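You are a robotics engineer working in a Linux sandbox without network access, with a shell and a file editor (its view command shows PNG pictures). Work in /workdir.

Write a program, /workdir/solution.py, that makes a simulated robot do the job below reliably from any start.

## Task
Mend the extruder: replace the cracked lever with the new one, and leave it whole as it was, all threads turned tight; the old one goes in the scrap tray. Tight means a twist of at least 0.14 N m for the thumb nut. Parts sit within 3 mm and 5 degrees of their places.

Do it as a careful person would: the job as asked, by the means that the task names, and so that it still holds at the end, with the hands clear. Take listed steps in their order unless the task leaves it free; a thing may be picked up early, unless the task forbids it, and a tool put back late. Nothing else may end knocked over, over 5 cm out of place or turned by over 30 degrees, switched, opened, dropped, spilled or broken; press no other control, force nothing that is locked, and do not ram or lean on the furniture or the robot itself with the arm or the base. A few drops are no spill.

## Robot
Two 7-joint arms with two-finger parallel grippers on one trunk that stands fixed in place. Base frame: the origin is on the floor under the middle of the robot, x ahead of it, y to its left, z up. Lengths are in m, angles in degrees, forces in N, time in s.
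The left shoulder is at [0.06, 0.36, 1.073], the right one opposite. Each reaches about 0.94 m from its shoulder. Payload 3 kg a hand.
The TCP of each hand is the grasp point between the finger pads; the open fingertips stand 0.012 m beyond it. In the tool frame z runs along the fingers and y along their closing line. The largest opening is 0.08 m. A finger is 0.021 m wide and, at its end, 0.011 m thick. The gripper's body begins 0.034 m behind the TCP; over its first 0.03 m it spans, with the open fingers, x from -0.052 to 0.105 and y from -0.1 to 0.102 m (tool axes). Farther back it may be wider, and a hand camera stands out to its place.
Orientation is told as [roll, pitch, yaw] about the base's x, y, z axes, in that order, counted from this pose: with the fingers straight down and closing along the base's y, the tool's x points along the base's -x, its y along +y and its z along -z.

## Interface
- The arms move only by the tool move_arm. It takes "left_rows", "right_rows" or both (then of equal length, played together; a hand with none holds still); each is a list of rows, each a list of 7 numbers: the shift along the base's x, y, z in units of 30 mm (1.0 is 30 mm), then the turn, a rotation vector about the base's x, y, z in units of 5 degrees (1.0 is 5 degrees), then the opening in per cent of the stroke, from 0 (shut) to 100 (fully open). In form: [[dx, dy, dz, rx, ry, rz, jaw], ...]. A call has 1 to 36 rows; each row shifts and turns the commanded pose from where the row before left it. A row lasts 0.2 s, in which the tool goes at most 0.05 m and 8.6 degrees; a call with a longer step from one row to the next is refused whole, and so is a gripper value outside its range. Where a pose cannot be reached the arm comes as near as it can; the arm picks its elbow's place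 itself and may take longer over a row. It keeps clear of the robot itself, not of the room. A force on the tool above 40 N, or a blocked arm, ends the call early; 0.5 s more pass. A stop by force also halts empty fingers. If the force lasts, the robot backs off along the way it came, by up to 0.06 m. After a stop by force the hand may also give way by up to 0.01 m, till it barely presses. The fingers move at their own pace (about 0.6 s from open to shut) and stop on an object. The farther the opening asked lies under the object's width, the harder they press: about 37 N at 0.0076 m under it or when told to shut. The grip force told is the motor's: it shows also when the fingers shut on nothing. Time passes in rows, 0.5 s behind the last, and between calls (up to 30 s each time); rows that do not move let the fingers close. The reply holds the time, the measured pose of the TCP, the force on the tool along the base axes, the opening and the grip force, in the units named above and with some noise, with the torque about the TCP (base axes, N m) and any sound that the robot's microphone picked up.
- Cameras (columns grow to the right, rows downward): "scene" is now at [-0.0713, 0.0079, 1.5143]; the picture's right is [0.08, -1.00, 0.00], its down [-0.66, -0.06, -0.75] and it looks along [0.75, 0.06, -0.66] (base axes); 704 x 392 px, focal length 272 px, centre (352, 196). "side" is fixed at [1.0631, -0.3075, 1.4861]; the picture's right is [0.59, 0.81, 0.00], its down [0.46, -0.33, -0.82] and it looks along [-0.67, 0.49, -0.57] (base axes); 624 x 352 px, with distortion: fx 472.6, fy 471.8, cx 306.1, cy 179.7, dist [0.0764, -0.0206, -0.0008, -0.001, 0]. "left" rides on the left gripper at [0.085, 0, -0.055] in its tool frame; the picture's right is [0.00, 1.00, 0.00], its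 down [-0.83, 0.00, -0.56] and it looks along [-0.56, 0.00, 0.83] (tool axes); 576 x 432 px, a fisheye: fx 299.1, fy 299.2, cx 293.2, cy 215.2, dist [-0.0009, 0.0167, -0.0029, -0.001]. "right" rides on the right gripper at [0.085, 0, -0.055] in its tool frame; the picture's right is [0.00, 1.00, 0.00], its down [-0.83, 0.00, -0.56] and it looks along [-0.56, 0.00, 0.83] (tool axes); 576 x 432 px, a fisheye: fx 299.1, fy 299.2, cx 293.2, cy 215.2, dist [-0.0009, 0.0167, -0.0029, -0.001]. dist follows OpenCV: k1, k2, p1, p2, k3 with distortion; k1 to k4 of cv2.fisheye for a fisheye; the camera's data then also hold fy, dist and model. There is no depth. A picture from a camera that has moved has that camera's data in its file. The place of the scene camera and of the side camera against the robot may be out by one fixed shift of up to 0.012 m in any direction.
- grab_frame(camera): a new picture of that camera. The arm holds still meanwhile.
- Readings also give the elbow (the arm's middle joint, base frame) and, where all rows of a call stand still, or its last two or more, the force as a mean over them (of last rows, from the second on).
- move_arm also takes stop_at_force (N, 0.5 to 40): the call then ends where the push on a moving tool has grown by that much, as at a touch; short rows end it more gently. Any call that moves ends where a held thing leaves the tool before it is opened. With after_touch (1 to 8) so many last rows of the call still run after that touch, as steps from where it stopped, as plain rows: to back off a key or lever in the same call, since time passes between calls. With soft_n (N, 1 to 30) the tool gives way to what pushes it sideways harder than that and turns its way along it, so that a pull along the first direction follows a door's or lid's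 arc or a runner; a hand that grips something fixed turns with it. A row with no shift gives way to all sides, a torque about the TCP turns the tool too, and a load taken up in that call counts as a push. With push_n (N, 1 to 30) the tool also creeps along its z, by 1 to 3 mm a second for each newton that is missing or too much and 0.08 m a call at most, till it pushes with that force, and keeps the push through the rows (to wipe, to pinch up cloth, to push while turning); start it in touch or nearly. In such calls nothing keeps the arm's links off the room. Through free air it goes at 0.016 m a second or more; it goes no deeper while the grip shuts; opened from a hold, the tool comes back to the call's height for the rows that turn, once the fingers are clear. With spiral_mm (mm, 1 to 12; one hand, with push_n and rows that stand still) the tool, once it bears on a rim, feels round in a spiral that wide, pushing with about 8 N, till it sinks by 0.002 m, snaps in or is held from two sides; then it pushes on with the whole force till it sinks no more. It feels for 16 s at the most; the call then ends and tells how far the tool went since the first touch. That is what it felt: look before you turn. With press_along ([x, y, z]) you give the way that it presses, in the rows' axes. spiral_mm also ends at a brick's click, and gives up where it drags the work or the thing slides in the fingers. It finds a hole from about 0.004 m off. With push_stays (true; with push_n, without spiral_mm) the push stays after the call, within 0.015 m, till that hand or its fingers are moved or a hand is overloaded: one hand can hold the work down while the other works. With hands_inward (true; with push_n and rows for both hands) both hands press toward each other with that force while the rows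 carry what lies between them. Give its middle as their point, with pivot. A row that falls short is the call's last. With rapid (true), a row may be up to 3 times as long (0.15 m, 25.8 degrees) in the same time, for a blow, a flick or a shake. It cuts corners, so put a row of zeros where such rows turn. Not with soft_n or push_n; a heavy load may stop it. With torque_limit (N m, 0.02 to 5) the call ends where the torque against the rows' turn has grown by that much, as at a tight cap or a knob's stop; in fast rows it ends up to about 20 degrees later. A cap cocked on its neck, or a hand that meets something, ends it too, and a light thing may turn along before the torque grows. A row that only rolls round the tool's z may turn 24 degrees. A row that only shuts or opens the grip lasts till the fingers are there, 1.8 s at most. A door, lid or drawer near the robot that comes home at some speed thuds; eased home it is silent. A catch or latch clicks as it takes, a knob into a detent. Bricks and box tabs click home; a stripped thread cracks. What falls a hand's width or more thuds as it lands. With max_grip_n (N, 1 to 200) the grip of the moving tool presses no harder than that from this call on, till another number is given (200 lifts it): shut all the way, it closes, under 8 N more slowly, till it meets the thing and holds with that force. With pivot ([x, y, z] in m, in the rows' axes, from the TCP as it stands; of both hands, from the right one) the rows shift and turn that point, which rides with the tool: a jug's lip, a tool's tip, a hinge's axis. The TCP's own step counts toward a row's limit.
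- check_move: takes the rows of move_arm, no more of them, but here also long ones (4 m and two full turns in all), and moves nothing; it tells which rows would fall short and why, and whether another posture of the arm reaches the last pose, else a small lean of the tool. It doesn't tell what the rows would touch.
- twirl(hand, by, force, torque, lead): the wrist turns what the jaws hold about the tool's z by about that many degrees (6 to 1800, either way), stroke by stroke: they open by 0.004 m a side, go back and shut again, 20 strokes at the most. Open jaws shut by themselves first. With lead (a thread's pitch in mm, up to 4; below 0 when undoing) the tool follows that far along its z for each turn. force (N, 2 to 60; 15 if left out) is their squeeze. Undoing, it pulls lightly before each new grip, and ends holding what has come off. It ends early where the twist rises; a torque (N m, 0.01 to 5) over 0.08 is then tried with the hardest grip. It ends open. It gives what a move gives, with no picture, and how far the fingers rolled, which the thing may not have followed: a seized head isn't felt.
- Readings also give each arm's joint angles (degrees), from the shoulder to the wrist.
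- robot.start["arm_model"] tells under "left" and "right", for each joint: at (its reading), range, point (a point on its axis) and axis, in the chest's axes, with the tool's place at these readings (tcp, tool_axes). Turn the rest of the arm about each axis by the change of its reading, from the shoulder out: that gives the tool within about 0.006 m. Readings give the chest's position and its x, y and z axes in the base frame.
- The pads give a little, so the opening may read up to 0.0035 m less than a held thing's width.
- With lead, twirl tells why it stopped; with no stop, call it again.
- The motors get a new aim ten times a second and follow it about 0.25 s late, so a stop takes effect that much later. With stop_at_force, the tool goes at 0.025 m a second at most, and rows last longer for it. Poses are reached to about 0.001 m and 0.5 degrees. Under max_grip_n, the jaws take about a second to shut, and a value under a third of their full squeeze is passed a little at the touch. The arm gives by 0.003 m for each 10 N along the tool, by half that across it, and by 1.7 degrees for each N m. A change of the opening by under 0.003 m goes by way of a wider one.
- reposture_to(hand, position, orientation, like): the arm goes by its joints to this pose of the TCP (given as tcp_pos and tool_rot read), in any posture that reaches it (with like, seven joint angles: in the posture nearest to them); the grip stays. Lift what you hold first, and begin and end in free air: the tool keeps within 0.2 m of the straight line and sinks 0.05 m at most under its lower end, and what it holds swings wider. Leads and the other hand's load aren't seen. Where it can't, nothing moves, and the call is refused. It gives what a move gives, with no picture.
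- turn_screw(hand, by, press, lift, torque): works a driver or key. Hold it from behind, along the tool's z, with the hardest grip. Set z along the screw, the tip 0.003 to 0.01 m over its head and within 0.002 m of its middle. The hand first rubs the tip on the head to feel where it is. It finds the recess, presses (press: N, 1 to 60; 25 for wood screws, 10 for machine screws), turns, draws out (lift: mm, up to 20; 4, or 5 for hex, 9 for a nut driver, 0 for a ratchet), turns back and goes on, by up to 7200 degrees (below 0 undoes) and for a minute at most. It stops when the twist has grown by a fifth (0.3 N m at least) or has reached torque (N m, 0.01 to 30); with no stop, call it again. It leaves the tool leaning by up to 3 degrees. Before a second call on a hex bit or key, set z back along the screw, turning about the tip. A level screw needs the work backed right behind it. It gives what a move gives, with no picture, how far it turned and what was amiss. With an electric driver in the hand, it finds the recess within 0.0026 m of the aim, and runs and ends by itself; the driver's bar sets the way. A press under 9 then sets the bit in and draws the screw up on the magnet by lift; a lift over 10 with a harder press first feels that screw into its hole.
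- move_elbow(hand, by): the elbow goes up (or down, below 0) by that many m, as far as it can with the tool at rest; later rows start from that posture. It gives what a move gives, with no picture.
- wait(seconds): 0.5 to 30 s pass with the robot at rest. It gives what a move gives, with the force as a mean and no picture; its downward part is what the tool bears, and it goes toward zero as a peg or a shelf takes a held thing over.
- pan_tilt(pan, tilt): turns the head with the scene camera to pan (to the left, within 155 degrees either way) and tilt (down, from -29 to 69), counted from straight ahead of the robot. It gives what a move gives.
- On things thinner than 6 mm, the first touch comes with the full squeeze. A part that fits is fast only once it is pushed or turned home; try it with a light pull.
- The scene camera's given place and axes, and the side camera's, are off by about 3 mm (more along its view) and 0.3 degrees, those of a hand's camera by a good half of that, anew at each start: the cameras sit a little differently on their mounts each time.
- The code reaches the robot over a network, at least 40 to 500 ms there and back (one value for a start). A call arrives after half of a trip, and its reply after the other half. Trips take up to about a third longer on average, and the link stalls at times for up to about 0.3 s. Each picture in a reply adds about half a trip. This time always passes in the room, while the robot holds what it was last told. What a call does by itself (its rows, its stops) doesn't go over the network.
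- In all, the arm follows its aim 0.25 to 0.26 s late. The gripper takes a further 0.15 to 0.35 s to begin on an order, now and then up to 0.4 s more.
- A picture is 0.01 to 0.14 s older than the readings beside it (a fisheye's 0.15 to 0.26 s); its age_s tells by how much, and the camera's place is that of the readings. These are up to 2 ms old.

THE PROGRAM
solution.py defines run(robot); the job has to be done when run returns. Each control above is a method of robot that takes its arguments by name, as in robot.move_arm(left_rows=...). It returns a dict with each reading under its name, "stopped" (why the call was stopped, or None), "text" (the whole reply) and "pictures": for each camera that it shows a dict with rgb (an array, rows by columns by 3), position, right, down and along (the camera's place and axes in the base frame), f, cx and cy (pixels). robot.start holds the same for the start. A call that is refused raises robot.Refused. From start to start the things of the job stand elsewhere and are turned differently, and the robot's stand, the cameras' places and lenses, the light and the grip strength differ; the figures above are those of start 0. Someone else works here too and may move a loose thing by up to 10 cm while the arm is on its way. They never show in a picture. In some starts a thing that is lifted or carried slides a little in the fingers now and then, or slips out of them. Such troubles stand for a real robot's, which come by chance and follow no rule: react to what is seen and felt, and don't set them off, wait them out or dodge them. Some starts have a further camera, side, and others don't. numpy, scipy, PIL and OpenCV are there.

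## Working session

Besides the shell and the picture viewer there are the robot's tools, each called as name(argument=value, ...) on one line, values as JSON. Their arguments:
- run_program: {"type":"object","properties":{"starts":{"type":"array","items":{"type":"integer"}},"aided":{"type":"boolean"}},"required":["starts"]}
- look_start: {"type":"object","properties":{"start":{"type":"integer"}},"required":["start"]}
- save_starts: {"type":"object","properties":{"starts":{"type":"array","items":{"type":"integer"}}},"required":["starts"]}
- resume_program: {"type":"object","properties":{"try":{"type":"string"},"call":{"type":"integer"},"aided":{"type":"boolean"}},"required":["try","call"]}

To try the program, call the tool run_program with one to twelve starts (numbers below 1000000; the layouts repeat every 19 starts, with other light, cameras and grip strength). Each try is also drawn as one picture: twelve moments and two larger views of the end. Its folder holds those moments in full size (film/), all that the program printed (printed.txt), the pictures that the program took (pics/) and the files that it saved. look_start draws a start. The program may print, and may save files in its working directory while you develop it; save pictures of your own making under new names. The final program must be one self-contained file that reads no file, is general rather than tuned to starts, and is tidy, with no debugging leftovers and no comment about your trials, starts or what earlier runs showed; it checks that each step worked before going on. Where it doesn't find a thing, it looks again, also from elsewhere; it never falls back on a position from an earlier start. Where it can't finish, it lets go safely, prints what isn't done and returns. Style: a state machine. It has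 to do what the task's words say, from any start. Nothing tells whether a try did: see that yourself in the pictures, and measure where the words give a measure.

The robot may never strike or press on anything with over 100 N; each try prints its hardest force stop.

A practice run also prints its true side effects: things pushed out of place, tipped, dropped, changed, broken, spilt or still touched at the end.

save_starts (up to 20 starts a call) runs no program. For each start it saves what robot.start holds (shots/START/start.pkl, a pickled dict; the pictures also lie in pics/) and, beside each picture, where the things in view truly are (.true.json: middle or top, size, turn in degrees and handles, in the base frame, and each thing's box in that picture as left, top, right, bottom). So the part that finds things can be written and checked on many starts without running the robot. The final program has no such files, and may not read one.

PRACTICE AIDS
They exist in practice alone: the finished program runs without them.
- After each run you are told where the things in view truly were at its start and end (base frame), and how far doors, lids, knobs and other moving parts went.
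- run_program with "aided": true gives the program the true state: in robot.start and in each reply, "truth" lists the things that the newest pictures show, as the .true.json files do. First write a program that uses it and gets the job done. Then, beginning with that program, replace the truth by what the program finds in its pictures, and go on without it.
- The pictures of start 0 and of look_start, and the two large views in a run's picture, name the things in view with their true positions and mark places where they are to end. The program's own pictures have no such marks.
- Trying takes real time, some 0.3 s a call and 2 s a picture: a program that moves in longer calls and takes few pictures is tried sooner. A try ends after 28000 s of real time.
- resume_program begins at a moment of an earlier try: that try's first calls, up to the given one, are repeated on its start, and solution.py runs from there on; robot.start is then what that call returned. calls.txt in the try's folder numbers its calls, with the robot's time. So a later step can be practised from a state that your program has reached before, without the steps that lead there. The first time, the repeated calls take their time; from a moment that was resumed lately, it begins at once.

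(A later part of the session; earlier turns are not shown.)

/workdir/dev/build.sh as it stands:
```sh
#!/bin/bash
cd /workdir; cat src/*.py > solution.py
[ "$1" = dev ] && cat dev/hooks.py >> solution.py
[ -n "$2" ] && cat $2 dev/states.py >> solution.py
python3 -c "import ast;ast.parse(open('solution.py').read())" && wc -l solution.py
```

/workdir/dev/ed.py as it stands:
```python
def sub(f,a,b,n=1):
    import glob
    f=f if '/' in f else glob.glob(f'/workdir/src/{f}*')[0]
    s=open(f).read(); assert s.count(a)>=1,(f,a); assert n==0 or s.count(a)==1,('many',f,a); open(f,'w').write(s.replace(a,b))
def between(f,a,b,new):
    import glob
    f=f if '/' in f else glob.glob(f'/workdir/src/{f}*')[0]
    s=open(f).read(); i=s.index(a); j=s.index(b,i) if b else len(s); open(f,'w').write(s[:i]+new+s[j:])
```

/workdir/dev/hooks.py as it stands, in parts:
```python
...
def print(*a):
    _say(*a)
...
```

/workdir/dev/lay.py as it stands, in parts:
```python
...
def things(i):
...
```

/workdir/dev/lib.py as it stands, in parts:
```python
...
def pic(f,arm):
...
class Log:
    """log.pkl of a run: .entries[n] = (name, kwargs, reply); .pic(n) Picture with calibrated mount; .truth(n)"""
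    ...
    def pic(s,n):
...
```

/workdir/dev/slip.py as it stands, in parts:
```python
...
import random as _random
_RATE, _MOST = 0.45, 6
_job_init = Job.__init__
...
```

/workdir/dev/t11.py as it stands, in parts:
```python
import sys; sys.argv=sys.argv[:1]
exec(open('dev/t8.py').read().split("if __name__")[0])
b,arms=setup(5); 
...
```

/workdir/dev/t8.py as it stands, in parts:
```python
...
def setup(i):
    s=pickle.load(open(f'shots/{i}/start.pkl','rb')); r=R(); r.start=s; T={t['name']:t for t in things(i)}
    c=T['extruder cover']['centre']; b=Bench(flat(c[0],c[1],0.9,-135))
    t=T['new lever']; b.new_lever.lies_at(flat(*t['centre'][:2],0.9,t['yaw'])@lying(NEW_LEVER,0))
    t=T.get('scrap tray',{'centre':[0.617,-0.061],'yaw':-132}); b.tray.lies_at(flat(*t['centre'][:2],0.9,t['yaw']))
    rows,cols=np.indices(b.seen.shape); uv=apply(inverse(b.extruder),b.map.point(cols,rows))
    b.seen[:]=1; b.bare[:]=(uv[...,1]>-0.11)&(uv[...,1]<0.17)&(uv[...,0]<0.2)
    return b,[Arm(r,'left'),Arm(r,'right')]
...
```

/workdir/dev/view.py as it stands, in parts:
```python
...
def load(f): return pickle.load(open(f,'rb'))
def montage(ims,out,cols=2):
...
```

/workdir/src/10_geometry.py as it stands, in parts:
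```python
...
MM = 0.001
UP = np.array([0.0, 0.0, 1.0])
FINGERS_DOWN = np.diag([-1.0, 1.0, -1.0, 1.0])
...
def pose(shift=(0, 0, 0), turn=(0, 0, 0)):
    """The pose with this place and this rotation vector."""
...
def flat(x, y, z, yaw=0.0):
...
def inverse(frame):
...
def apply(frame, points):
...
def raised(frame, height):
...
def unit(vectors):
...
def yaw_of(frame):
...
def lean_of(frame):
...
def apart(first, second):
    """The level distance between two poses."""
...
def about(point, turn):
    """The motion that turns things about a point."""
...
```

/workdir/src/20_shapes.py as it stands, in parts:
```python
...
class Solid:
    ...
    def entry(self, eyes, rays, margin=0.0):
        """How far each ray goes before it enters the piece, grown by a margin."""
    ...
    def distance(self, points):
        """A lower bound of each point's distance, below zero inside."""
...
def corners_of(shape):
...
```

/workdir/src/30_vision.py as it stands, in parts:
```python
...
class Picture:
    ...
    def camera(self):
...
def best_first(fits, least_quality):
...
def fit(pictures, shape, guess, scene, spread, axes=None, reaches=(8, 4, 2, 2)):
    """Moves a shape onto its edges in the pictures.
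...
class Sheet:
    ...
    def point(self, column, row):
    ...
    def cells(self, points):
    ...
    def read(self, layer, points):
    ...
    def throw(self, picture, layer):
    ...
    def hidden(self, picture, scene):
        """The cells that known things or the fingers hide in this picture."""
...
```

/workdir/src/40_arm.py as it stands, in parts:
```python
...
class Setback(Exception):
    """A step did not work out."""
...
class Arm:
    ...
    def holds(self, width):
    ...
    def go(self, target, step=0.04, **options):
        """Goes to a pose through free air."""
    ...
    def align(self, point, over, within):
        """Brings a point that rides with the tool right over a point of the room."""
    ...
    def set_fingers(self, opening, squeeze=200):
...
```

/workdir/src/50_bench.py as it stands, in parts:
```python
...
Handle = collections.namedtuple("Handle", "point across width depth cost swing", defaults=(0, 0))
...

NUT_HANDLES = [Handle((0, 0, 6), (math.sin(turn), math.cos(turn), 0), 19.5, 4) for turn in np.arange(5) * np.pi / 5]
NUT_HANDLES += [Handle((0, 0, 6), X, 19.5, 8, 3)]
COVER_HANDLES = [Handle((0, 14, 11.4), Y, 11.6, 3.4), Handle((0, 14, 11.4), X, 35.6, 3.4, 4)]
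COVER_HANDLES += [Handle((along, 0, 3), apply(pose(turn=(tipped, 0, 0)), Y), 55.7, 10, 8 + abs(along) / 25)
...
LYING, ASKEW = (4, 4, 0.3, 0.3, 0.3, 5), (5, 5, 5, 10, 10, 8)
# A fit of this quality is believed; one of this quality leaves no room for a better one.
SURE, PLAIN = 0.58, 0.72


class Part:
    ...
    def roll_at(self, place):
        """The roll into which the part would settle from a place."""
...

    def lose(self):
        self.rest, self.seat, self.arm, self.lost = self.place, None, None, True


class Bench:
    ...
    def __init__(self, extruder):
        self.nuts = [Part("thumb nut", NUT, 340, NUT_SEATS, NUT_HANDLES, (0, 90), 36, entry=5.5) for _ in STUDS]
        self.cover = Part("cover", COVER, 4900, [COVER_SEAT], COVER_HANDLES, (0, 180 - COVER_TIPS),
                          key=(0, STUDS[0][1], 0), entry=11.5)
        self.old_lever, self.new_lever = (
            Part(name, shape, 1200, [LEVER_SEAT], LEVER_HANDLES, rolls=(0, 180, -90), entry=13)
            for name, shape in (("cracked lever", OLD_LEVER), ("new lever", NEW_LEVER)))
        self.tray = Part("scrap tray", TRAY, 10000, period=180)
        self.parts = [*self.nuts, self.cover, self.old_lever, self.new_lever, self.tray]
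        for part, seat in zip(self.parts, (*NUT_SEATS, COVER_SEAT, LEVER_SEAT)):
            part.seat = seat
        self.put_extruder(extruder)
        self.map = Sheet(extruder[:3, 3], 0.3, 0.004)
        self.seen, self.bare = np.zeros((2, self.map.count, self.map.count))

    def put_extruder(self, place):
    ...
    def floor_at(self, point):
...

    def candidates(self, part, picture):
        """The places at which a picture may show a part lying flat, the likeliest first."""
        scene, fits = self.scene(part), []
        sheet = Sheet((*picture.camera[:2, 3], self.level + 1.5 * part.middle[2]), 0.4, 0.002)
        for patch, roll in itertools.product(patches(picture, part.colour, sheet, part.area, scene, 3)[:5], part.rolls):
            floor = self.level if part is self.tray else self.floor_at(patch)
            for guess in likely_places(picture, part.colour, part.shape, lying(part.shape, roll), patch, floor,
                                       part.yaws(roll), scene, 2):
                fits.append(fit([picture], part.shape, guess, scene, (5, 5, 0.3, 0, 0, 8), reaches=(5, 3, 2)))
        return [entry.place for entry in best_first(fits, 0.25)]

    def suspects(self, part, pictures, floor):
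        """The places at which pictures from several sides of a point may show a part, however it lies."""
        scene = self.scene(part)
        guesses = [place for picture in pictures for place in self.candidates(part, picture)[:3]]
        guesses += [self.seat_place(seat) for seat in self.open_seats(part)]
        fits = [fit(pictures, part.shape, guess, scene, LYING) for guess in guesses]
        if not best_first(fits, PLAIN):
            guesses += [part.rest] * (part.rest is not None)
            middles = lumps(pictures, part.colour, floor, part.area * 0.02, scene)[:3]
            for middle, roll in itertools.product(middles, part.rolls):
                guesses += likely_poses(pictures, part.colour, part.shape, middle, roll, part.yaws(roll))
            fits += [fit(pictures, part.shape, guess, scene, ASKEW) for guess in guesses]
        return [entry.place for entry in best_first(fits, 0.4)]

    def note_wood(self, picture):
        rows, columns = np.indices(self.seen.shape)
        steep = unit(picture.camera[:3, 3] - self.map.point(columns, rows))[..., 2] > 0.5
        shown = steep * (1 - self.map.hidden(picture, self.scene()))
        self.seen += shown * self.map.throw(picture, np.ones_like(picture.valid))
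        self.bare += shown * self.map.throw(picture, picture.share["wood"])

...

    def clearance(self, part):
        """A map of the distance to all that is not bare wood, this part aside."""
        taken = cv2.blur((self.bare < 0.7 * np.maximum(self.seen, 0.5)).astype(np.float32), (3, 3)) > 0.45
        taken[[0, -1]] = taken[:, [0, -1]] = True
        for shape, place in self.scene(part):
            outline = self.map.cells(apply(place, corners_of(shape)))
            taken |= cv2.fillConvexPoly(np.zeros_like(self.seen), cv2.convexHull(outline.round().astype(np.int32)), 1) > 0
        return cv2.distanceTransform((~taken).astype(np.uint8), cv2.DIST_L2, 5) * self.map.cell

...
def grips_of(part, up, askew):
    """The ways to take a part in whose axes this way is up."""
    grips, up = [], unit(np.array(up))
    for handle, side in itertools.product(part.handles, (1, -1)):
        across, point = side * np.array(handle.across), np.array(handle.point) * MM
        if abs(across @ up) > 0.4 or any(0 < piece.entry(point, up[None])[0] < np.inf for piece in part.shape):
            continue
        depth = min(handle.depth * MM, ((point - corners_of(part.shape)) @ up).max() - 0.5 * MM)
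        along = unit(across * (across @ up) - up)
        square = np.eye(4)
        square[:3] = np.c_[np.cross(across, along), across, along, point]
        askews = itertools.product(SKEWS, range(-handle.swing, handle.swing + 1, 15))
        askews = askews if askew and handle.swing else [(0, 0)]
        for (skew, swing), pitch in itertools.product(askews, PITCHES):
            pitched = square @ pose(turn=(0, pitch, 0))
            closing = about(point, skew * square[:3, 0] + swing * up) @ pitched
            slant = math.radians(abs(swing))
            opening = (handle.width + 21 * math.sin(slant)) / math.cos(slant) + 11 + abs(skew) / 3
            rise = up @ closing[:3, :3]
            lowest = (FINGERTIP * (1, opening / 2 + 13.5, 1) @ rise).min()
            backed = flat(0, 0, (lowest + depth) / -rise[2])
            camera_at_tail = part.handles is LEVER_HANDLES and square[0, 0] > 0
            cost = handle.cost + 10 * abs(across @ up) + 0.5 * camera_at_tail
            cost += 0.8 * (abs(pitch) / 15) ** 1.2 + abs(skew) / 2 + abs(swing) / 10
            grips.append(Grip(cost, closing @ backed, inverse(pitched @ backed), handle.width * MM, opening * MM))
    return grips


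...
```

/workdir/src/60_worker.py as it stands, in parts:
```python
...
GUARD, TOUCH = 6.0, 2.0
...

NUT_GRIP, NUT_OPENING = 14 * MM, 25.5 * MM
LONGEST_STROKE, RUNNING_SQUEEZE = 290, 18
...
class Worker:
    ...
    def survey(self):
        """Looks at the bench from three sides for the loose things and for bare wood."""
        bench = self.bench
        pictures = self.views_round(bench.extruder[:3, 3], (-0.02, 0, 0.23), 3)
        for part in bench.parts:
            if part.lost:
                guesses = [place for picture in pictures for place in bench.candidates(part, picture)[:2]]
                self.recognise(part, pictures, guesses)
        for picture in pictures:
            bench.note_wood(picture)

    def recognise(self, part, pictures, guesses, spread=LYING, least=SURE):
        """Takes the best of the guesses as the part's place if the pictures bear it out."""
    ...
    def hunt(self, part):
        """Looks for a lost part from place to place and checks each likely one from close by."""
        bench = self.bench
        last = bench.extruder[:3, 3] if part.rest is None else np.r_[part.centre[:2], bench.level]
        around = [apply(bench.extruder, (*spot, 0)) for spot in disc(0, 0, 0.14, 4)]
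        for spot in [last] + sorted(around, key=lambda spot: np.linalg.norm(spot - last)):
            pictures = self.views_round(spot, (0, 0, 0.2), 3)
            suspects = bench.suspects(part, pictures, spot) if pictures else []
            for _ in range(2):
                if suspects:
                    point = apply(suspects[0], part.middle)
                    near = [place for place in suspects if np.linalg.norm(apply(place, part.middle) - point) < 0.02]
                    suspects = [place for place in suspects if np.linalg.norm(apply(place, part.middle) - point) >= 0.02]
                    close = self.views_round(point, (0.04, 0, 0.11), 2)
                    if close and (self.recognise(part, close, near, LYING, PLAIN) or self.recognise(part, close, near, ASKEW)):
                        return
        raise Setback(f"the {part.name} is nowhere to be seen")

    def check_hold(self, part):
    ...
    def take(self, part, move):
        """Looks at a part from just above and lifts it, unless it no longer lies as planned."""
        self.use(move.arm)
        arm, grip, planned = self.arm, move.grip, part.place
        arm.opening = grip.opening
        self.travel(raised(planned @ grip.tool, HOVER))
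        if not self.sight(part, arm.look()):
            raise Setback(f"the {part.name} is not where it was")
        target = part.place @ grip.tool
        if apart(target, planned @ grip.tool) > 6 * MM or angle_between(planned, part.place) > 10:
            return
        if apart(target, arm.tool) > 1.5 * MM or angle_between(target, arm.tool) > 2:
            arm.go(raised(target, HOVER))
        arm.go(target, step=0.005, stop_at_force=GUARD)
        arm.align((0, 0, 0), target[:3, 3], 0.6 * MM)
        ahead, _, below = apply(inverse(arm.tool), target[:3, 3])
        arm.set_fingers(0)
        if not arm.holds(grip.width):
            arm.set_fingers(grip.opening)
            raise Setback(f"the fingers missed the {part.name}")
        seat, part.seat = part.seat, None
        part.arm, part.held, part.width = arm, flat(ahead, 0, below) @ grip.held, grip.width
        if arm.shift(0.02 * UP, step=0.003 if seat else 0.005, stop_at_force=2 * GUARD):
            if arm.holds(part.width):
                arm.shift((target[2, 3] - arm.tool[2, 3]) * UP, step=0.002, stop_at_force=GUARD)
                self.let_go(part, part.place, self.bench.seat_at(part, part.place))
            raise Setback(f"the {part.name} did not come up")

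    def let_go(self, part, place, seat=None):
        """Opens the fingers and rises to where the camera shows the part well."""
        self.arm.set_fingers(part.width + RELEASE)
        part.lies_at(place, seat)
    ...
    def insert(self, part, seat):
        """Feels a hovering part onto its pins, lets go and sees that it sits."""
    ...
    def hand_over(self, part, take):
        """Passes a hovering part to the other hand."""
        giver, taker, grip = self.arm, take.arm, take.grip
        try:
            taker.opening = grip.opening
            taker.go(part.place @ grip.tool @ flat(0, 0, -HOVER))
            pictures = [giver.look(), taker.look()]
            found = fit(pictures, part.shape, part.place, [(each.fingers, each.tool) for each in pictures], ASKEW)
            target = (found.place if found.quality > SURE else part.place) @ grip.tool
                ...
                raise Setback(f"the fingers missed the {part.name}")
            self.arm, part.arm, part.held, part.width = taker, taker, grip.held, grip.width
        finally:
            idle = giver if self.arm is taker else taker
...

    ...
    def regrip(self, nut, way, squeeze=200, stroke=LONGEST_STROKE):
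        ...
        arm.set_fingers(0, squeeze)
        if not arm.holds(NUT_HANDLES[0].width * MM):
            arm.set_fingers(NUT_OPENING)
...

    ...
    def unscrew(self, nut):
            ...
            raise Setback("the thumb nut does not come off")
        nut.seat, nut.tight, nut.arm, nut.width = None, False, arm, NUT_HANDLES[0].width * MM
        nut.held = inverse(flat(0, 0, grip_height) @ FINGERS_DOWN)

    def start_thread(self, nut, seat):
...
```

```bash
cd /workdir; grep -v "^   saved" runs/021_start49/trace.txt | sed -n '/^#366 /,/^#395 /p' | cut -c1-220 | grep -v "go<rise\|calibrate \|look<view<calib"; grep "recognise<hunt" runs/021_start49/trace.txt | grep "grey" | awk '$9>-1000' | grep "at \[ *[78]" | head -5;  grep -v "^   saved" runs/021_start49/trace.txt | sed -n '/^#467 /,/^#476 /p' | cut -c1-220 | grep -v "recognise<hunt"
```

```text
#366 727.4 R shift<let_go<insert n4 d[ 0.  0. 28.] r0 | [ 598.    -5.1 1018.8] [-0.2, 38.0, -135.2] F[1.2, -0.5, -0.9] T0.03 g17.6/0 j3 54 j7 -173
#368  R look<insert<fit
   fit sits<insert<fit green q 0.96 e 1.2 at [595.79  12.09 975.24] yaw -135.0 lean 0.4 moved [ 0.18 -0.11 -0.13 -0.42 -0.06  0.19]
Tighten the thumb nuts
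   plan direct thumb nut 0.2s cost inf None
   plan stopover thumb nut 11.3s cost 19.6 left grip [ 5.87 18.07 17.73] lean [-0.   58.31  0.  ] yaw 72 -> uv [108.72 136.28  10.29] -105
#370 742.8 R raise_elbow<park<use | [ 597.8   -5.2 1025.1] [-0.3, 38.0, -135.2] F[-0.7, 0.4, -0.7] T-0.03 g17.6/0 j3 52 j7 -184 !right hand out of reach, approached as far as the arm can: row 1
#371 750.2 R go<park<use n33 d[-207.63 -394.89  228.  ] r-225 | [ 390.1 -401.9 1253.2] [0.4, 0.2, -0.3] F[0.0, -0.3, -0.9] T-0.02 g17.6/0 j3 19 j7 -22
#372 751.6 L raise_elbow<travel<take | [ 389.5  399.5 1252.3] [-0.1, -0.1, -0.1] F[0.3, 0.3, 0.7] T-0.01 g65.9/0 j3 158 j7 11 !left hand out of reach, approached as far as the arm can: row 1
#373 756.4 L go<travel<take n20 d[ 247.84 -322.07 -223.86] r-134 | [ 637.4   78.4 1028. ] [-20.4, -20.8, -130.7] F[-0.1, 0.3, 0.4] T-0.03 g30.9/0 j3 62 j7 -92
#374 758.0 L go<travel<take n5 d[ -0.06  -0.97 -69.76] r-0 | [637.5  76.5 959.2] [-20.4, -20.6, -130.6] F[0.0, -0.3, -0.3] T-0.03 g30.9/0 j3 60 j7 -92
#376  L look<take<carry_out
   fit recognise<sight<take grey q 0.63 e 0.3 at [627.43  76.43 910.68] yaw 135.9 lean 80.8 moved [ 0.78 -0.46  0.04 -0.01  0.01  0.42]
#377 761.6 L go<take<carry_out n6 d[  0.32   0.25 -28.92] r0 | [637.9  77.6 930. ] [-20.4, -20.6, -130.6] F[-0.1, 0.1, -0.7] T0.0 g30.9/0 j3 60 j7 -92
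#378 762.9 L shift<set_fingers<take n1 d[0. 0. 0.] r0 | [638.   77.1 929.6] [-19.9, -20.7, -130.7] F[-0.05, -0.18, 0.46] T0.05 g0.1/32 j3 60 j7 -92
#379 764.2 L shift<set_fingers<take n1 d[0. 0. 0.] r0 | [638.   77.1 929.6] [-19.9, -20.7, -130.7] F[-0.02, 0.17, 0.16] T0.03 g29.9/0 j3 60 j7 -92
Setback (tighten the thumb nuts): the fingers missed the thumb nut
Recover
Tighten the thumb nuts
   plan direct thumb nut 0.1s cost inf None
   plan stopover thumb nut 9.9s cost 19.6 left grip [ 5.87 18.07 17.73] lean [-0.   58.31  0.  ] yaw 72 -> uv [-162.37  -22.85   10.29] -75
#381 777.4 L go<travel<take n5 d[  1.42  -0.15 -71.02] r0 | [638.9  76.6 957.6] [-20.2, -20.8, -130.1] F[0.7, 1.0, 1.3] T-0.05 g29.9/0 j3 60 j7 -92
#383  L look<take<carry_out
   fit recognise<sight<take grey q 0.64 e 0.4 at [626.45  76.68 910.72] yaw 135.7 lean 80.8 moved [-0.98  0.25  0.04 -0.   -0.   -0.2 ]
#384 780.0 L go<take<carry_out n1 d[-2.26  0.47  1.02] r-0 | [637.3  77.7 958.4] [-20.5, -20.4, -130.6] F[0.3, 0.3, 0.3] T-0.02 g29.9/0 j3 60 j7 -92
#385 781.9 L go<take<carry_out n6 d[ -0.16  -0.43 -28.08] r0 | [637.1  76.7 929.4] [-20.2, -20.8, -130.7] F[0.2, -0.4, -0.4] T-0.04 g29.9/0 j3 59 j7 -92
#386 783.2 L shift<set_fingers<take n1 d[0. 0. 0.] r0 | [637.1  76.9 930.1] [-20.2, -20.8, -130.7] F[0.08, 0.19, 0.82] T-0.03 g0.2/32 j3 59 j7 -92
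#387 784.5 L shift<set_fingers<take n1 d[0. 0. 0.] r0 | [637.1  76.9 930. ] [-20.2, -20.8, -130.7] F[-0.01, 0.0, 0.44] T-0.01 g30.0/0 j3 59 j7 -92
Setback (tighten the thumb nuts): the fingers missed the thumb nut
Recover
Tighten the thumb nuts
   plan direct thumb nut 0.1s cost inf None
   plan stopover thumb nut 10.3s cost 20.6 left grip [ 5.87 18.07 17.73] lean [-0.   58.31  0.  ] yaw 72 -> uv [108.72 136.28  10.29] -105
#389 798.0 L go<travel<take n5 d[ -0.16  -0.03 -70.38] r0 | [637.6  77.4 958.4] [-20.3, -20.8, -130.6] F[0.0, -0.3, 0.2] T0.01 g30.0/0 j3 60 j7 -92
#391  L look<take<carry_out
   fit recognise<sight<take grey q 0.56 e 0.1 at [625.46  76.05 910.77] yaw 135.3 lean 80.8 moved [-0.99 -0.63  0.05  0.   -0.   -0.42]
Setback (tighten the thumb nuts): the thumb nut is not where it was
Recover
Tighten the thumb nuts
#394 804.3 L raise_elbow<travel<view | [ 637.6   76.2 1036.3] [-20.3, -20.9, -130.6] F[0.5, -0.1, 0.7] T-0.04 g79.9/0 j3 31 j7 -103 !left hand out of reach, approached as far as the arm can: row 1
#395 807.2 L go<travel<view n11 d[-11.15   0.48  63.67] r-56 | [ 626.    77.2 1099.6] [-0.3, 0.1, 169.8] F[-0.2, -0.2, 0.8] T0.03 g79.9/0 j3 41 j7 -156
   fit recognise<hunt<is_known grey q 0.38 e -0.6 at [ 804.3  -148.44  910.48] yaw 0.1 lean 3.4 moved [ 0.03 -0.59 -0.01  0.   -0.    0.68]
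   fit recognise<hunt<is_known grey q 0.35 e -0.7 at [ 805.04 -149.4   911.05] yaw 18.1 lean 14.0 moved [-1.24  1.38  0.01  0.01  0.01 -0.86]
   fit recognise<hunt<is_known grey q 0.18 e -1.5 at [ 809.29 -153.11  906.42] yaw 17.9 lean 0.0 moved [ 2.17 -0.61 -0.   -0.    0.   -0.23]
   fit recognise<hunt<is_known grey q 0.18 e -1.5 at [ 810.23 -151.77  906.42] yaw -0.1 lean 0.0 moved [ 1.95 -0.6   0.    0.    0.   -0.07]
   fit recognise<hunt<is_known grey q 0.29 e -1.0 at [ 803.89 -148.    908.6 ] yaw 0.0 lean 16.9 moved [ -0.38  -0.15  -1.89  -8.16 -10.76  -0.53]
#467  L look<view<view_by_any_arm
   plan direct thumb nut 0.1s cost inf None
   plan stopover thumb nut 7.3s cost 21.5 left grip [ 5.99 18.42 13.59] lean [ 0.  68.6  0. ] yaw 72 -> uv [108.72 136.28  10.29] -105
#468 962.0 L go<rise<travel n1 d[0.   0.   7.44] r0 | [ 664.8   75.8 1027.3] [-0.1, -0.1, 0.0] F[0.7, 1.5, -0.3] T0.01 g30.0/0 j3 12 j7 28
#469 967.7 L go<travel<take n25 d[-32.83   5.98   0.14] r-177 | [ 631.7   79.9 1027. ] [18.1, -20.5, 179.7] F[-1.1, 0.3, -1.1] T0.0 g30.0/0 j3 45 j7 -152
#470 969.4 L go<travel<take n5 d[  0.27   1.88 -70.77] r0 | [633.2  82.9 955.9] [17.5, -20.6, -180.0] F[0.1, -0.3, 0.4] T0.04 g30.0/0 j3 42 j7 -153
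#472  L look<take<carry_out
   fit recognise<sight<take grey q 0.58 e 0.2 at [623.9   73.86 909.75] yaw 95.3 lean 90.3 moved [-1.03 -1.63  0.06  0.01 -0.01 -1.07]
#473 972.0 L go<take<carry_out n1 d[-2.15 -2.78  0.09] r-1 | [630.7  79.5 955.3] [17.5, -21.1, 179.0] F[-0.2, -0.3, -0.7] T0.01 g30.0/0 j3 42 j7 -154
#474 973.6 L go<take<carry_out n6 d[  0.35   0.52 -27.01] r-0 | [631.3  80.  944.8] [17.6, -21.1, 179.0] F[-0.7, 1.2, 0.3] T0.07 g30.2/0 j3 42 j7 -154 STOP stopped in row 5 (left hand): the force on the tool changed by a
Setback (tighten the thumb nuts): stopped in row 5 (left hand): the force on the tool changed by as much as was asked; the commanded pose now lies on the row's line, as far along as the tool got
Recover
#475 974.9 L go<rise<recover n3 d[ 0.    0.   82.66] r0 | [ 631.    79.2 1027.9] [17.5, -20.7, 179.1] F[-0.5, 0.4, -0.8] T-0.01 g30.1/0 j3 45 j7 -152
Withdraw
#476 980.7 L go<park<withdraw n25 d[-240.97  320.71  225.2 ] r178 | [ 390.3  399.5 1253.1] [0.0, -0.3, 0.2] F[0.1, -0.1, -0.6] T0.02 g30.1/0 j3 30 j7 -34
```

```bash
cd /workdir; cat > /tmp/e.py <<'EOF'
exec(open('dev/ed.py').read())
sub('50','''NUT_HANDLES = [Handle((0, 0, 6), (math.sin(turn), math.cos(turn), 0), 19.5, 4) for turn in np.arange(5) * np.pi / 5]
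NUT_HANDLES += [Handle((0, 0, 6), X, 19.5, 8, 3)]
''','''NUT_HANDLES = [Handle((0, 0, 6), (math.sin(turn), math.cos(turn), 0), 19.5, 4) for turn in np.arange(5) * np.pi / 5]
NUT_HANDLES += [Handle((0, 0, 6), X, 19.5, 4, 2.5)]
''')
sub('50','''        depth = min(handle.depth * MM, ((point - corners_of(part.shape)) @ up).max() - 0.5 * MM)
''','''        depth = min(handle.depth * MM / max(abs(up[2]), 0.1), ((point - corners_of(part.shape)) @ up).max() - 0.5 * MM)
''')
sub('50','''SURE, PLAIN = 0.58, 0.72
''','''SURE, PLAIN = 0.58, 0.72
SEARCH_RADIUS = 0.28
''')
sub('50','''    def candidates(self, part, picture):
''','''    def settled(self, part, place):
        """The place tipped into the nearest stable posture, and down on the floor if that is near."""
        centre, up = apply(place, part.middle), place[:3, :3] @ pose(turn=(part.roll_at(place), 0, 0))[2, :3]
        place = about(centre, unit(np.cross(up, UP)) * math.degrees(math.acos(min(up[2], 1)))) @ place
        height = apply(place, corners_of(part.shape))[:, 2].min() - self.floor_at(centre)
        return raised(place, -height * (height < 4.5 * MM))

    def may_lie_at(self, part, place):
        """False for a place that is far off, inside a known thing, or where some other thing has lain all along."""
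        centre = apply(place, [part.middle])
        seen, bare = (self.map.read(cv2.blur(layer, (3, 3)), centre[None])[0, 0] for layer in (self.seen, self.bare))
        if part.rest is not None and apart(part.rest, place) > 0.03 and seen > 1.5 and bare < 0.2 * seen:
            return False
        depth = min(piece.distance(apply(inverse(at), centre))[0] for shape, at in self.scene(part) for piece in shape)
        return depth > -2.5 * MM and apart(flat(*centre[0]), self.extruder) < SEARCH_RADIUS

    def candidates(self, part, picture):
''')
sub('50','''        return [entry.place for entry in best_first(fits, 0.25)]
''','''        return [entry.place for entry in best_first(fits, 0.25) if self.may_lie_at(part, entry.place)]
''')
sub('50','''        return [entry.place for entry in best_first(fits, 0.4)]
''','''        return [entry.place for entry in best_first(fits, 0.4) if self.may_lie_at(part, entry.place)]
''')
sub('60','''                    if close and (self.recognise(part, close, near, LYING, PLAIN) or self.recognise(part, close, near, ASKEW)):
                        return
        raise Setback(f"the {part.name} is nowhere to be seen")
''','''                    if close and self.examine(part, close, near):
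                        return
        raise Setback(f"the {part.name} is nowhere to be seen")

    def examine(self, part, pictures, guesses):
        """Recognises a part as lying flat near one of the guesses, unless it clearly leans."""
        scene = self.bench.scene(part)
        leaning = best_first((fit(pictures, part.shape, guess, scene, ASKEW) for guess in guesses), SURE)[:2]
        level = [self.bench.settled(part, place) for place in guesses + [entry.place for entry in leaning]]
        least = max([SURE] + [entry.quality - 0.08 for entry in leaning])
        return (self.recognise(part, pictures, level, LYING, min(least, PLAIN + 0.1))
                or self.recognise(part, pictures, [entry.place for entry in leaning], ASKEW))
''')
EOF
python3 /tmp/e.py
cat >> dev/lib.py <<'EOF'

import zlib,io
def load_state(run,n):
    """(job dict, state) saved at or before call n"""
    fs=sorted(glob.glob(f'/workdir/runs/{run}*/state_*.bin')); f=[f for f in fs if int(f[-8:-4])<=n][-1]
    class U(pickle.Unpickler):
        def persistent_load(s,name): return None if name=='robot' else eval(name)
    return U(io.BytesIO(zlib.decompress(open(f,'rb').read()))).load()
EOF
cat > dev/t27.py <<'EOF'
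# replays the hunts of runs with saved states
import sys,time; sys.path.insert(0,'dev')
exec(open('dev/lib.py').read())
def hunts(run):
    out=[]; cur=None; last=0
    for l in open(glob.glob(f'runs/{run}*')[0]+'/trace.txt'):
        m=re.match(r'\s+saved at call (\d+)',l)
        if m: last=int(m.group(1)); cur=None
        m=re.match(r'#(\d+)  [LR] look<view<view_by_any',l)
        if m:
            if cur is None: cur=(last,[]); out.append(cur)
            cur[1].append(int(m.group(1)))
    return [h for h in out if len(h[1])>=5]
def tell(part,pl): return f'{(apply(pl,part.middle)*1000).round(1)} yaw {yaw_of(pl):.0f} lean {lean_of(pl):.1f}'
if __name__=='__main__':
  for run in sys.argv[1:]:
    L=Log(run)
    for n,fr in hunts(run):
        d,state=load_state(run,n); b=d['bench']; lost=[p for p in b.parts if p.lost]
        if not lost: continue
        part=lost[0]; P=[L.pic(k) for k in fr[:3]]; t=time.time()
        for p in P: p.arm.woods=[]
        S=b.suspects(part,P,np.r_[part.centre[:2],b.level]); print(run,n,part.name,len(fr),'frames; suspects',len(S),S and tell(part,S[0]),'%.0fs'%(time.time()-t))
        if S:
            pt=apply(S[0],part.middle); near=[s for s in S if np.linalg.norm(apply(s,part.middle)-pt)<.02]
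            close=[L.pic(k) for k in fr[3:5]]; w=d['worker']; t=time.time()
            if w.examine(part,close,near): print('      ->',tell(part,part.place),part.seat or '','q %.2f'%fit(close,part.shape,part.place,b.scene(part),(.1,)*6,reaches=(2,)).quality,'%.0fs'%(time.time()-t))
            else: print('      -> no')
EOF
(python3 dev/t27.py 021_start41 021_start47 > /tmp/a.txt 2>&1 &  python3 dev/t27.py 021_start45 021_start49 > /tmp/b.txt 2>&1; wait); cat /tmp/a.txt /tmp/b.txt
```

```text
021_start41 143 cover 5 frames; suspects 6 [729.9 140.8 905.5] yaw 42 lean 163.4 8s
      -> [729.7 141.2 905.8] yaw 42 lean 163.3  q 0.94 4s
021_start41 252 cover 5 frames; suspects 9 [694.5 -90.7 908.3] yaw -132 lean 0.0 7s
      -> [694.6 -91.  908.5] yaw -133 lean 0.0  q 0.85 6s
021_start41 283 cover 5 frames; suspects 8 [643.3 -35.9 908.5] yaw -135 lean 0.1 7s
      -> [642.8 -36.4 908.3] yaw -134 lean 0.1  q 0.91 5s
021_start47 124 thumb nut 7 frames; suspects 8 [598.3  38.5 982.4] yaw -132 lean 1.9 11s
      -> no
021_start47 197 cover 5 frames; suspects 22 [694.9 134.8 914.4] yaw -140 lean 11.8 19s
      -> [694.8 134.9 914.1] yaw -140 lean 11.5  q 0.96 15s
021_start47 228 cracked lever 5 frames; suspects 1 [635.2 -32.7 932.9] yaw -136 lean 11.0 15s
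      -> [635.3 -32.7 928.5] yaw -135 lean 0.1  q 0.79 1s
021_start47 254 cracked lever 5 frames; suspects 1 [637.  -30.3 931.2] yaw -133 lean 17.5 15s
      -> [635.  -32.3 928.5] yaw -135 lean 0.1  q 0.81 1s
021_start47 302 new lever 5 frames; suspects 29 [527.5  17.  913.3] yaw -92 lean 10.1 21s
      -> [527.4  16.7 914.2] yaw -92 lean 10.8  q 0.90 16s
021_start45 124 thumb nut 5 frames; suspects 10 [636.2 135.6 978. ] yaw 25 lean 5.5 7s
      -> no
021_start49 69 thumb nut 5 frames; suspects 17 [625.7  76.2 909.7] yaw 126 lean 90.0 11s
      -> [625.7  76.4 909.7] yaw 124 lean 90.0  q 0.57 4s
021_start49 135 thumb nut 20 frames; suspects 1 [ 796.5 -141.4  911.1] yaw 47 lean 82.3 5s
      -> [ 800.1 -143.5  919.1] yaw 50 lean 102.1  q 0.71 1s
021_start49 238 cover 5 frames; suspects 6 [ 631.7 -106.6  905.6] yaw -108 lean 163.3 6s
      -> [ 631.6 -106.5  905.9] yaw -108 lean 163.3  q 0.97 5s
021_start49 288 new lever 5 frames; suspects 12 [542.6 -40.3 935.6] yaw -120 lean 37.6 16s
      -> [542.7 -40.1 935.2] yaw -120 lean 37.7  q 0.87 8s
021_start49 392 thumb nut 5 frames; suspects 19 [624.   76.1 910. ] yaw 128 lean 87.6 12s
      -> [623.9  76.1 909.3] yaw 127 lean 90.0  q 0.69 5s
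021_start49 430 thumb nut 10 frames; suspects 17 [625.1  75.1 909.3] yaw 98 lean 90.0 11s
      -> [625.1  75.5 909.3] yaw 97 lean 90.0  q 0.57 5s
```

```bash
cd /workdir; cat > /tmp/m.py <<'EOF'
import sys; sys.path.insert(0,'dev')
exec(open('dev/lib.py').read())
ims=[]
for run in ('021_start41','021_start45','021_start47','021_start49'):
    d,s=load_state(run,100); b=d['bench']
    seen,bare=(cv2.blur(l,(3,3)) for l in (b.seen,b.bare))
    im=np.zeros(seen.shape+(3,),np.uint8); im[seen>0.5]=(90,90,90); im[seen>1.5]=(160,160,160); im[(seen>0.5)&(bare<0.2*seen)]=(0,0,255); im[(seen>0.5)&(bare>=0.2*seen)&(bare<0.6*seen)]=(0,200,255)
    im=cv2.resize(im,None,fx=3,fy=3,interpolation=cv2.INTER_NEAREST); cv2.circle(im,(226,226),210,(255,0,0),1)
    ims.append(im[::-1])
montage(ims,'v/a.png',2)
EOF
python3 /tmp/m.py
```

```text
(no output)
```

View /workdir/v/a.png

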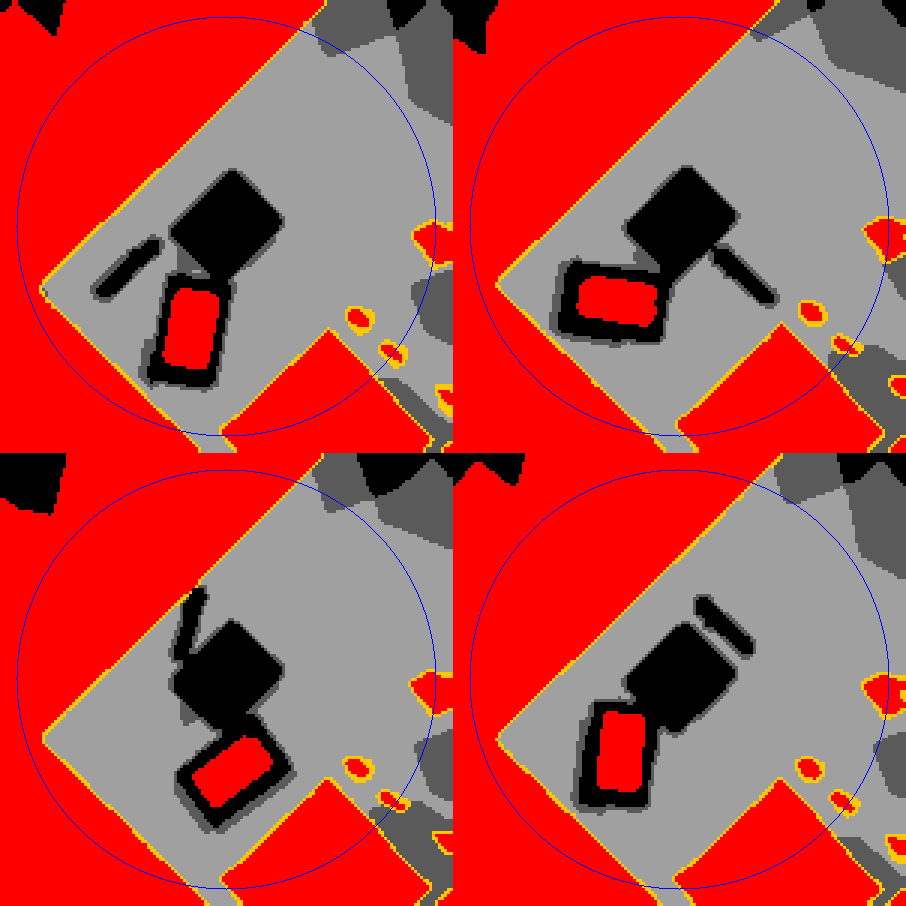

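```bash
cd /workdir; cat > /tmp/e.py <<'EOF'
exec(open('dev/ed.py').read())
sub('50','''        self.seen, self.bare = np.zeros((2, self.map.count, self.map.count))
''','''        self.seen = np.zeros((self.map.count, self.map.count))
        self.showed = {colour: self.seen.copy() for colour in ("wood", *(part.colour for part in self.parts))}
''')
between('50','    def may_lie_at','    def candidates','''    def may_lie_at(self, part, place):
        """False for a place that is far off, inside a known thing, or has had the part's colour all along."""
        centre = apply(place, [part.middle])
        if part.rest is not None and np.linalg.norm(centre - part.centre) > 0.03:
            share = cv2.blur(self.showed[part.colour] / np.maximum(self.seen, 1), (3, 3))
            if self.map.read(share, centre[None])[0, 0] > 0.35:
                return False
        depth = min(piece.distance(apply(inverse(at), centre))[0] for shape, at in self.scene(part) for piece in shape)
        return depth > -2.5 * MM and apart(flat(*centre[0]), self.extruder) < SEARCH_RADIUS

''')
between('50','    def note_wood','    def clearance','''    def note_colours(self, picture):
        """Maps the colours that a picture shows between the known things."""
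        rows, columns = np.indices(self.seen.shape)
        steep = unit(picture.camera[:3, 3] - self.map.point(columns, rows))[..., 2] > 0.5
        shown = steep * (1 - self.map.hidden(picture, self.scene()))
        self.seen += shown * self.map.throw(picture, np.ones_like(picture.valid))
        for colour, layer in self.showed.items():
            layer += shown * self.map.throw(picture, picture.share[colour])

    def rule_out(self, point):
        cv2.circle(self.showed["wood"], np.round(self.map.cells(point)).astype(int).tolist(), 6, 0, -1)

''')
sub('50','''        taken = cv2.blur((self.bare < 0.7 * np.maximum(self.seen, 0.5)).astype(np.float32), (3, 3)) > 0.45
''','''        taken = self.showed["wood"] < 0.7 * np.maximum(self.seen, 0.5)
        taken = cv2.blur(taken.astype(np.float32), (3, 3)) > 0.45
''')
sub('60','bench.note_wood(','bench.note_colours(')
sub('dev/t8.py','b.bare[:]=','b.showed["wood"][:]=')
EOF
python3 /tmp/e.py; grep -n "bare\b" src/*.py
cat >> dev/lib.py <<'EOF'

_load_state=load_state
def load_state(run,n,L=None):
    d,s=_load_state(run,n); b=d['bench']
    if not hasattr(b,'showed'):
        L=L or Log(run); first=_load_state(run,int(sorted(glob.glob(f'/workdir/runs/{run}*/state_*.bin'))[1][-8:-4]))[0]['bench']
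        first.seen=first.seen*0; first.showed={c:first.seen.copy() for c in ('wood','grey','green','yellow','orange','red')}
        for k in L.frames[5:8]: first.note_colours(L.pic(k))
        b.seen,b.showed=first.seen,first.showed
    return d,s
EOF
cat > /tmp/m.py <<'EOF'
import sys; sys.path.insert(0,'dev')
exec(open('dev/lib.py').read())
ims=[]
for run in ('021_start41','021_start45','021_start47','021_start49'):
    d,s=load_state(run,100); b=d['bench']
    im=np.zeros(b.seen.shape+(3,),np.uint8); im[b.seen>0.5]=(90,90,90)
    for c,col in (('grey',(255,255,255)),('green',(0,255,0)),('yellow',(0,255,255)),('orange',(0,128,255)),('red',(0,0,255))):
        im[cv2.blur(b.showed[c]/np.maximum(b.seen,1),(3,3))>0.35]=col
    im=cv2.resize(im,None,fx=3,fy=3,interpolation=cv2.INTER_NEAREST); cv2.circle(im,(226,226),210,(255,0,0),1)
    ims.append(im[::-1])
montage(ims,'v/a.png',2)
EOF
python3 /tmp/m.py
```

```text
src/50_bench.py:68:    """The extruder, the loose things and the bare wood between them."""
src/50_bench.py:182:        """A map of the distance to all that is not bare wood, this part aside."""
src/50_bench.py:192:        """Places on bare wood where these arms may set a part down upright, with their costs.
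src/60_worker.py:125:        """Looks at the bench from three sides for the loose things and for bare wood."""
```

View /workdir/v/a.png

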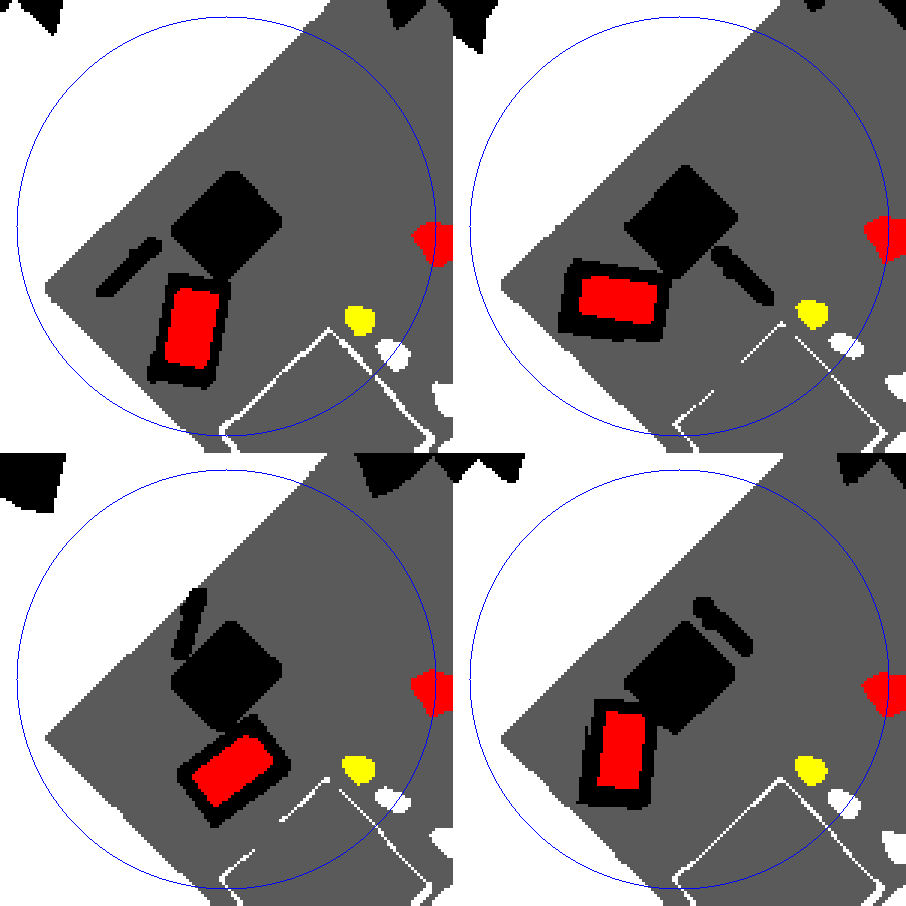

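```bash
cd /workdir; cat > /tmp/e.py <<'EOF'
exec(open('dev/ed.py').read())
sub('50','''        if part.rest is not None and np.linalg.norm(centre - part.centre) > 0.03:
''','''        if part is not self.tray and part.rest is not None and np.linalg.norm(centre - part.centre) > 0.03:
''')
sub('60','''        arm.go(target, step=0.005, stop_at_force=GUARD)
        arm.align((0, 0, 0), target[:3, 3], 0.6 * MM)
        ahead, _, below = apply(inverse(arm.tool), target[:3, 3])
        arm.set_fingers(0)
        if not arm.holds(grip.width):
            arm.set_fingers(grip.opening)
            raise Setback(f"the fingers missed the {part.name}")
        seat, part.seat = part.seat, None
        part.arm, part.held, part.width = arm, flat(ahead, 0, below) @ grip.held, grip.width
''','''        seat = part.seat
        part.lose()
        arm.go(target, step=0.005, stop_at_force=GUARD)
        arm.align((0, 0, 0), target[:3, 3], 0.6 * MM)
        ahead, _, below = apply(inverse(arm.tool), target[:3, 3])
        arm.set_fingers(0)
        if not arm.holds(grip.width):
            arm.set_fingers(grip.opening)
            raise Setback(f"the fingers missed the {part.name}")
        part.goes_into(arm, flat(ahead, 0, below) @ grip.held, grip.width)
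''')
sub('60','''            self.arm, part.arm, part.held, part.width = taker, taker, grip.held, grip.width
''','''            part.goes_into(taker, grip.held, grip.width)
            self.arm = taker
''')
sub('60','''        nut.seat, nut.tight, nut.arm, nut.width = None, False, arm, NUT_HANDLES[0].width * MM
        nut.held = inverse(flat(0, 0, grip_height) @ FINGERS_DOWN)
''','''        nut.goes_into(arm, inverse(flat(0, 0, grip_height) @ FINGERS_DOWN), NUT_WIDTH)
''')
sub('60','NUT_HANDLES[0].width * MM','NUT_WIDTH')
sub('60','NUT_GRIP, NUT_OPENING = 14 * MM, 25.5 * MM','NUT_GRIP, NUT_WIDTH, NUT_OPENING = 14 * MM, 19.5 * MM, 25.5 * MM')
sub('50','''    def lose(self):
''','''    def goes_into(self, arm, held, width):
        self.arm, self.held, self.width, self.seat, self.lost, self.tight = arm, held, width, None, False, False

    def lose(self):
''')
EOF
python3 /tmp/e.py; grep -n "tight" src/*.py | cut -c1-170; sed -n '/def withdraw/,/State.DONE/p' src/70_job.py
```

```text
src/00_head.py:5:the cover and tightens the nuts. Each step is checked by sight or by feel; one
src/50_bench.py:41:        self.lost, self.turned, self.tight = True, 0.0, False
src/50_bench.py:64:        self.arm, self.held, self.width, self.seat, self.lost, self.tight = arm, held, width, None, False, False
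src/50_bench.py:106:        play, marks = THREAD_LENGTH * (part in self.nuts and not part.tight), [part.key, part.middle]
src/60_worker.py:425:    def tighten(self, nut):
src/60_worker.py:434:                nut.tight, nut.turned = True, 0
src/60_worker.py:439:        if not nut.tight:
src/60_worker.py:440:            raise Setback("the thumb nut does not get tight")
src/70_job.py:15:    FIT_NUTS = "tighten the thumb nuts"
src/70_job.py:113:        nuts = sorted((nut for nut in bench.nuts if not nut.tight), key=lambda nut: (not nut.arm, not nut.lost, not nut.seat))
src/70_job.py:118:            worker.tighten(nut)
src/70_job.py:254:            (State.FIT_NUTS, bench and all(nut.tight for nut in bench.nuts)),
    def withdraw(self):
        worker = self.worker
        if worker.load and worker.arm.holds(worker.load.width) and self.steps[State.WITHDRAW] < 6:
            self.set_aside(worker.load, None)
            return State.WITHDRAW
        worker.rise()
        if worker.arm:
            worker.arm.park()
        return State.DONE
```

```bash
cd /workdir; python3 - <<'EOF'
exec(open('dev/ed.py').read())
sub('60','''        seat = part.seat
        part.lose()
''','''        seat = part.seat
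        part.lose()  # If the next moves fail they may have shifted it.
''')
EOF
sed -i 's/^_RATE, _MOST = 0.45, 6/_RATE, _MOST = 0.4, 4/' dev/slip.py; dev/build.sh dev dev/slip.py; rm -rf runs/01[0-8]_*/log.pkl; df -h /workdir | tail -1
```

```text
2124 solution.py
/dev/vda        252G  2.2G   79G   3% /
```

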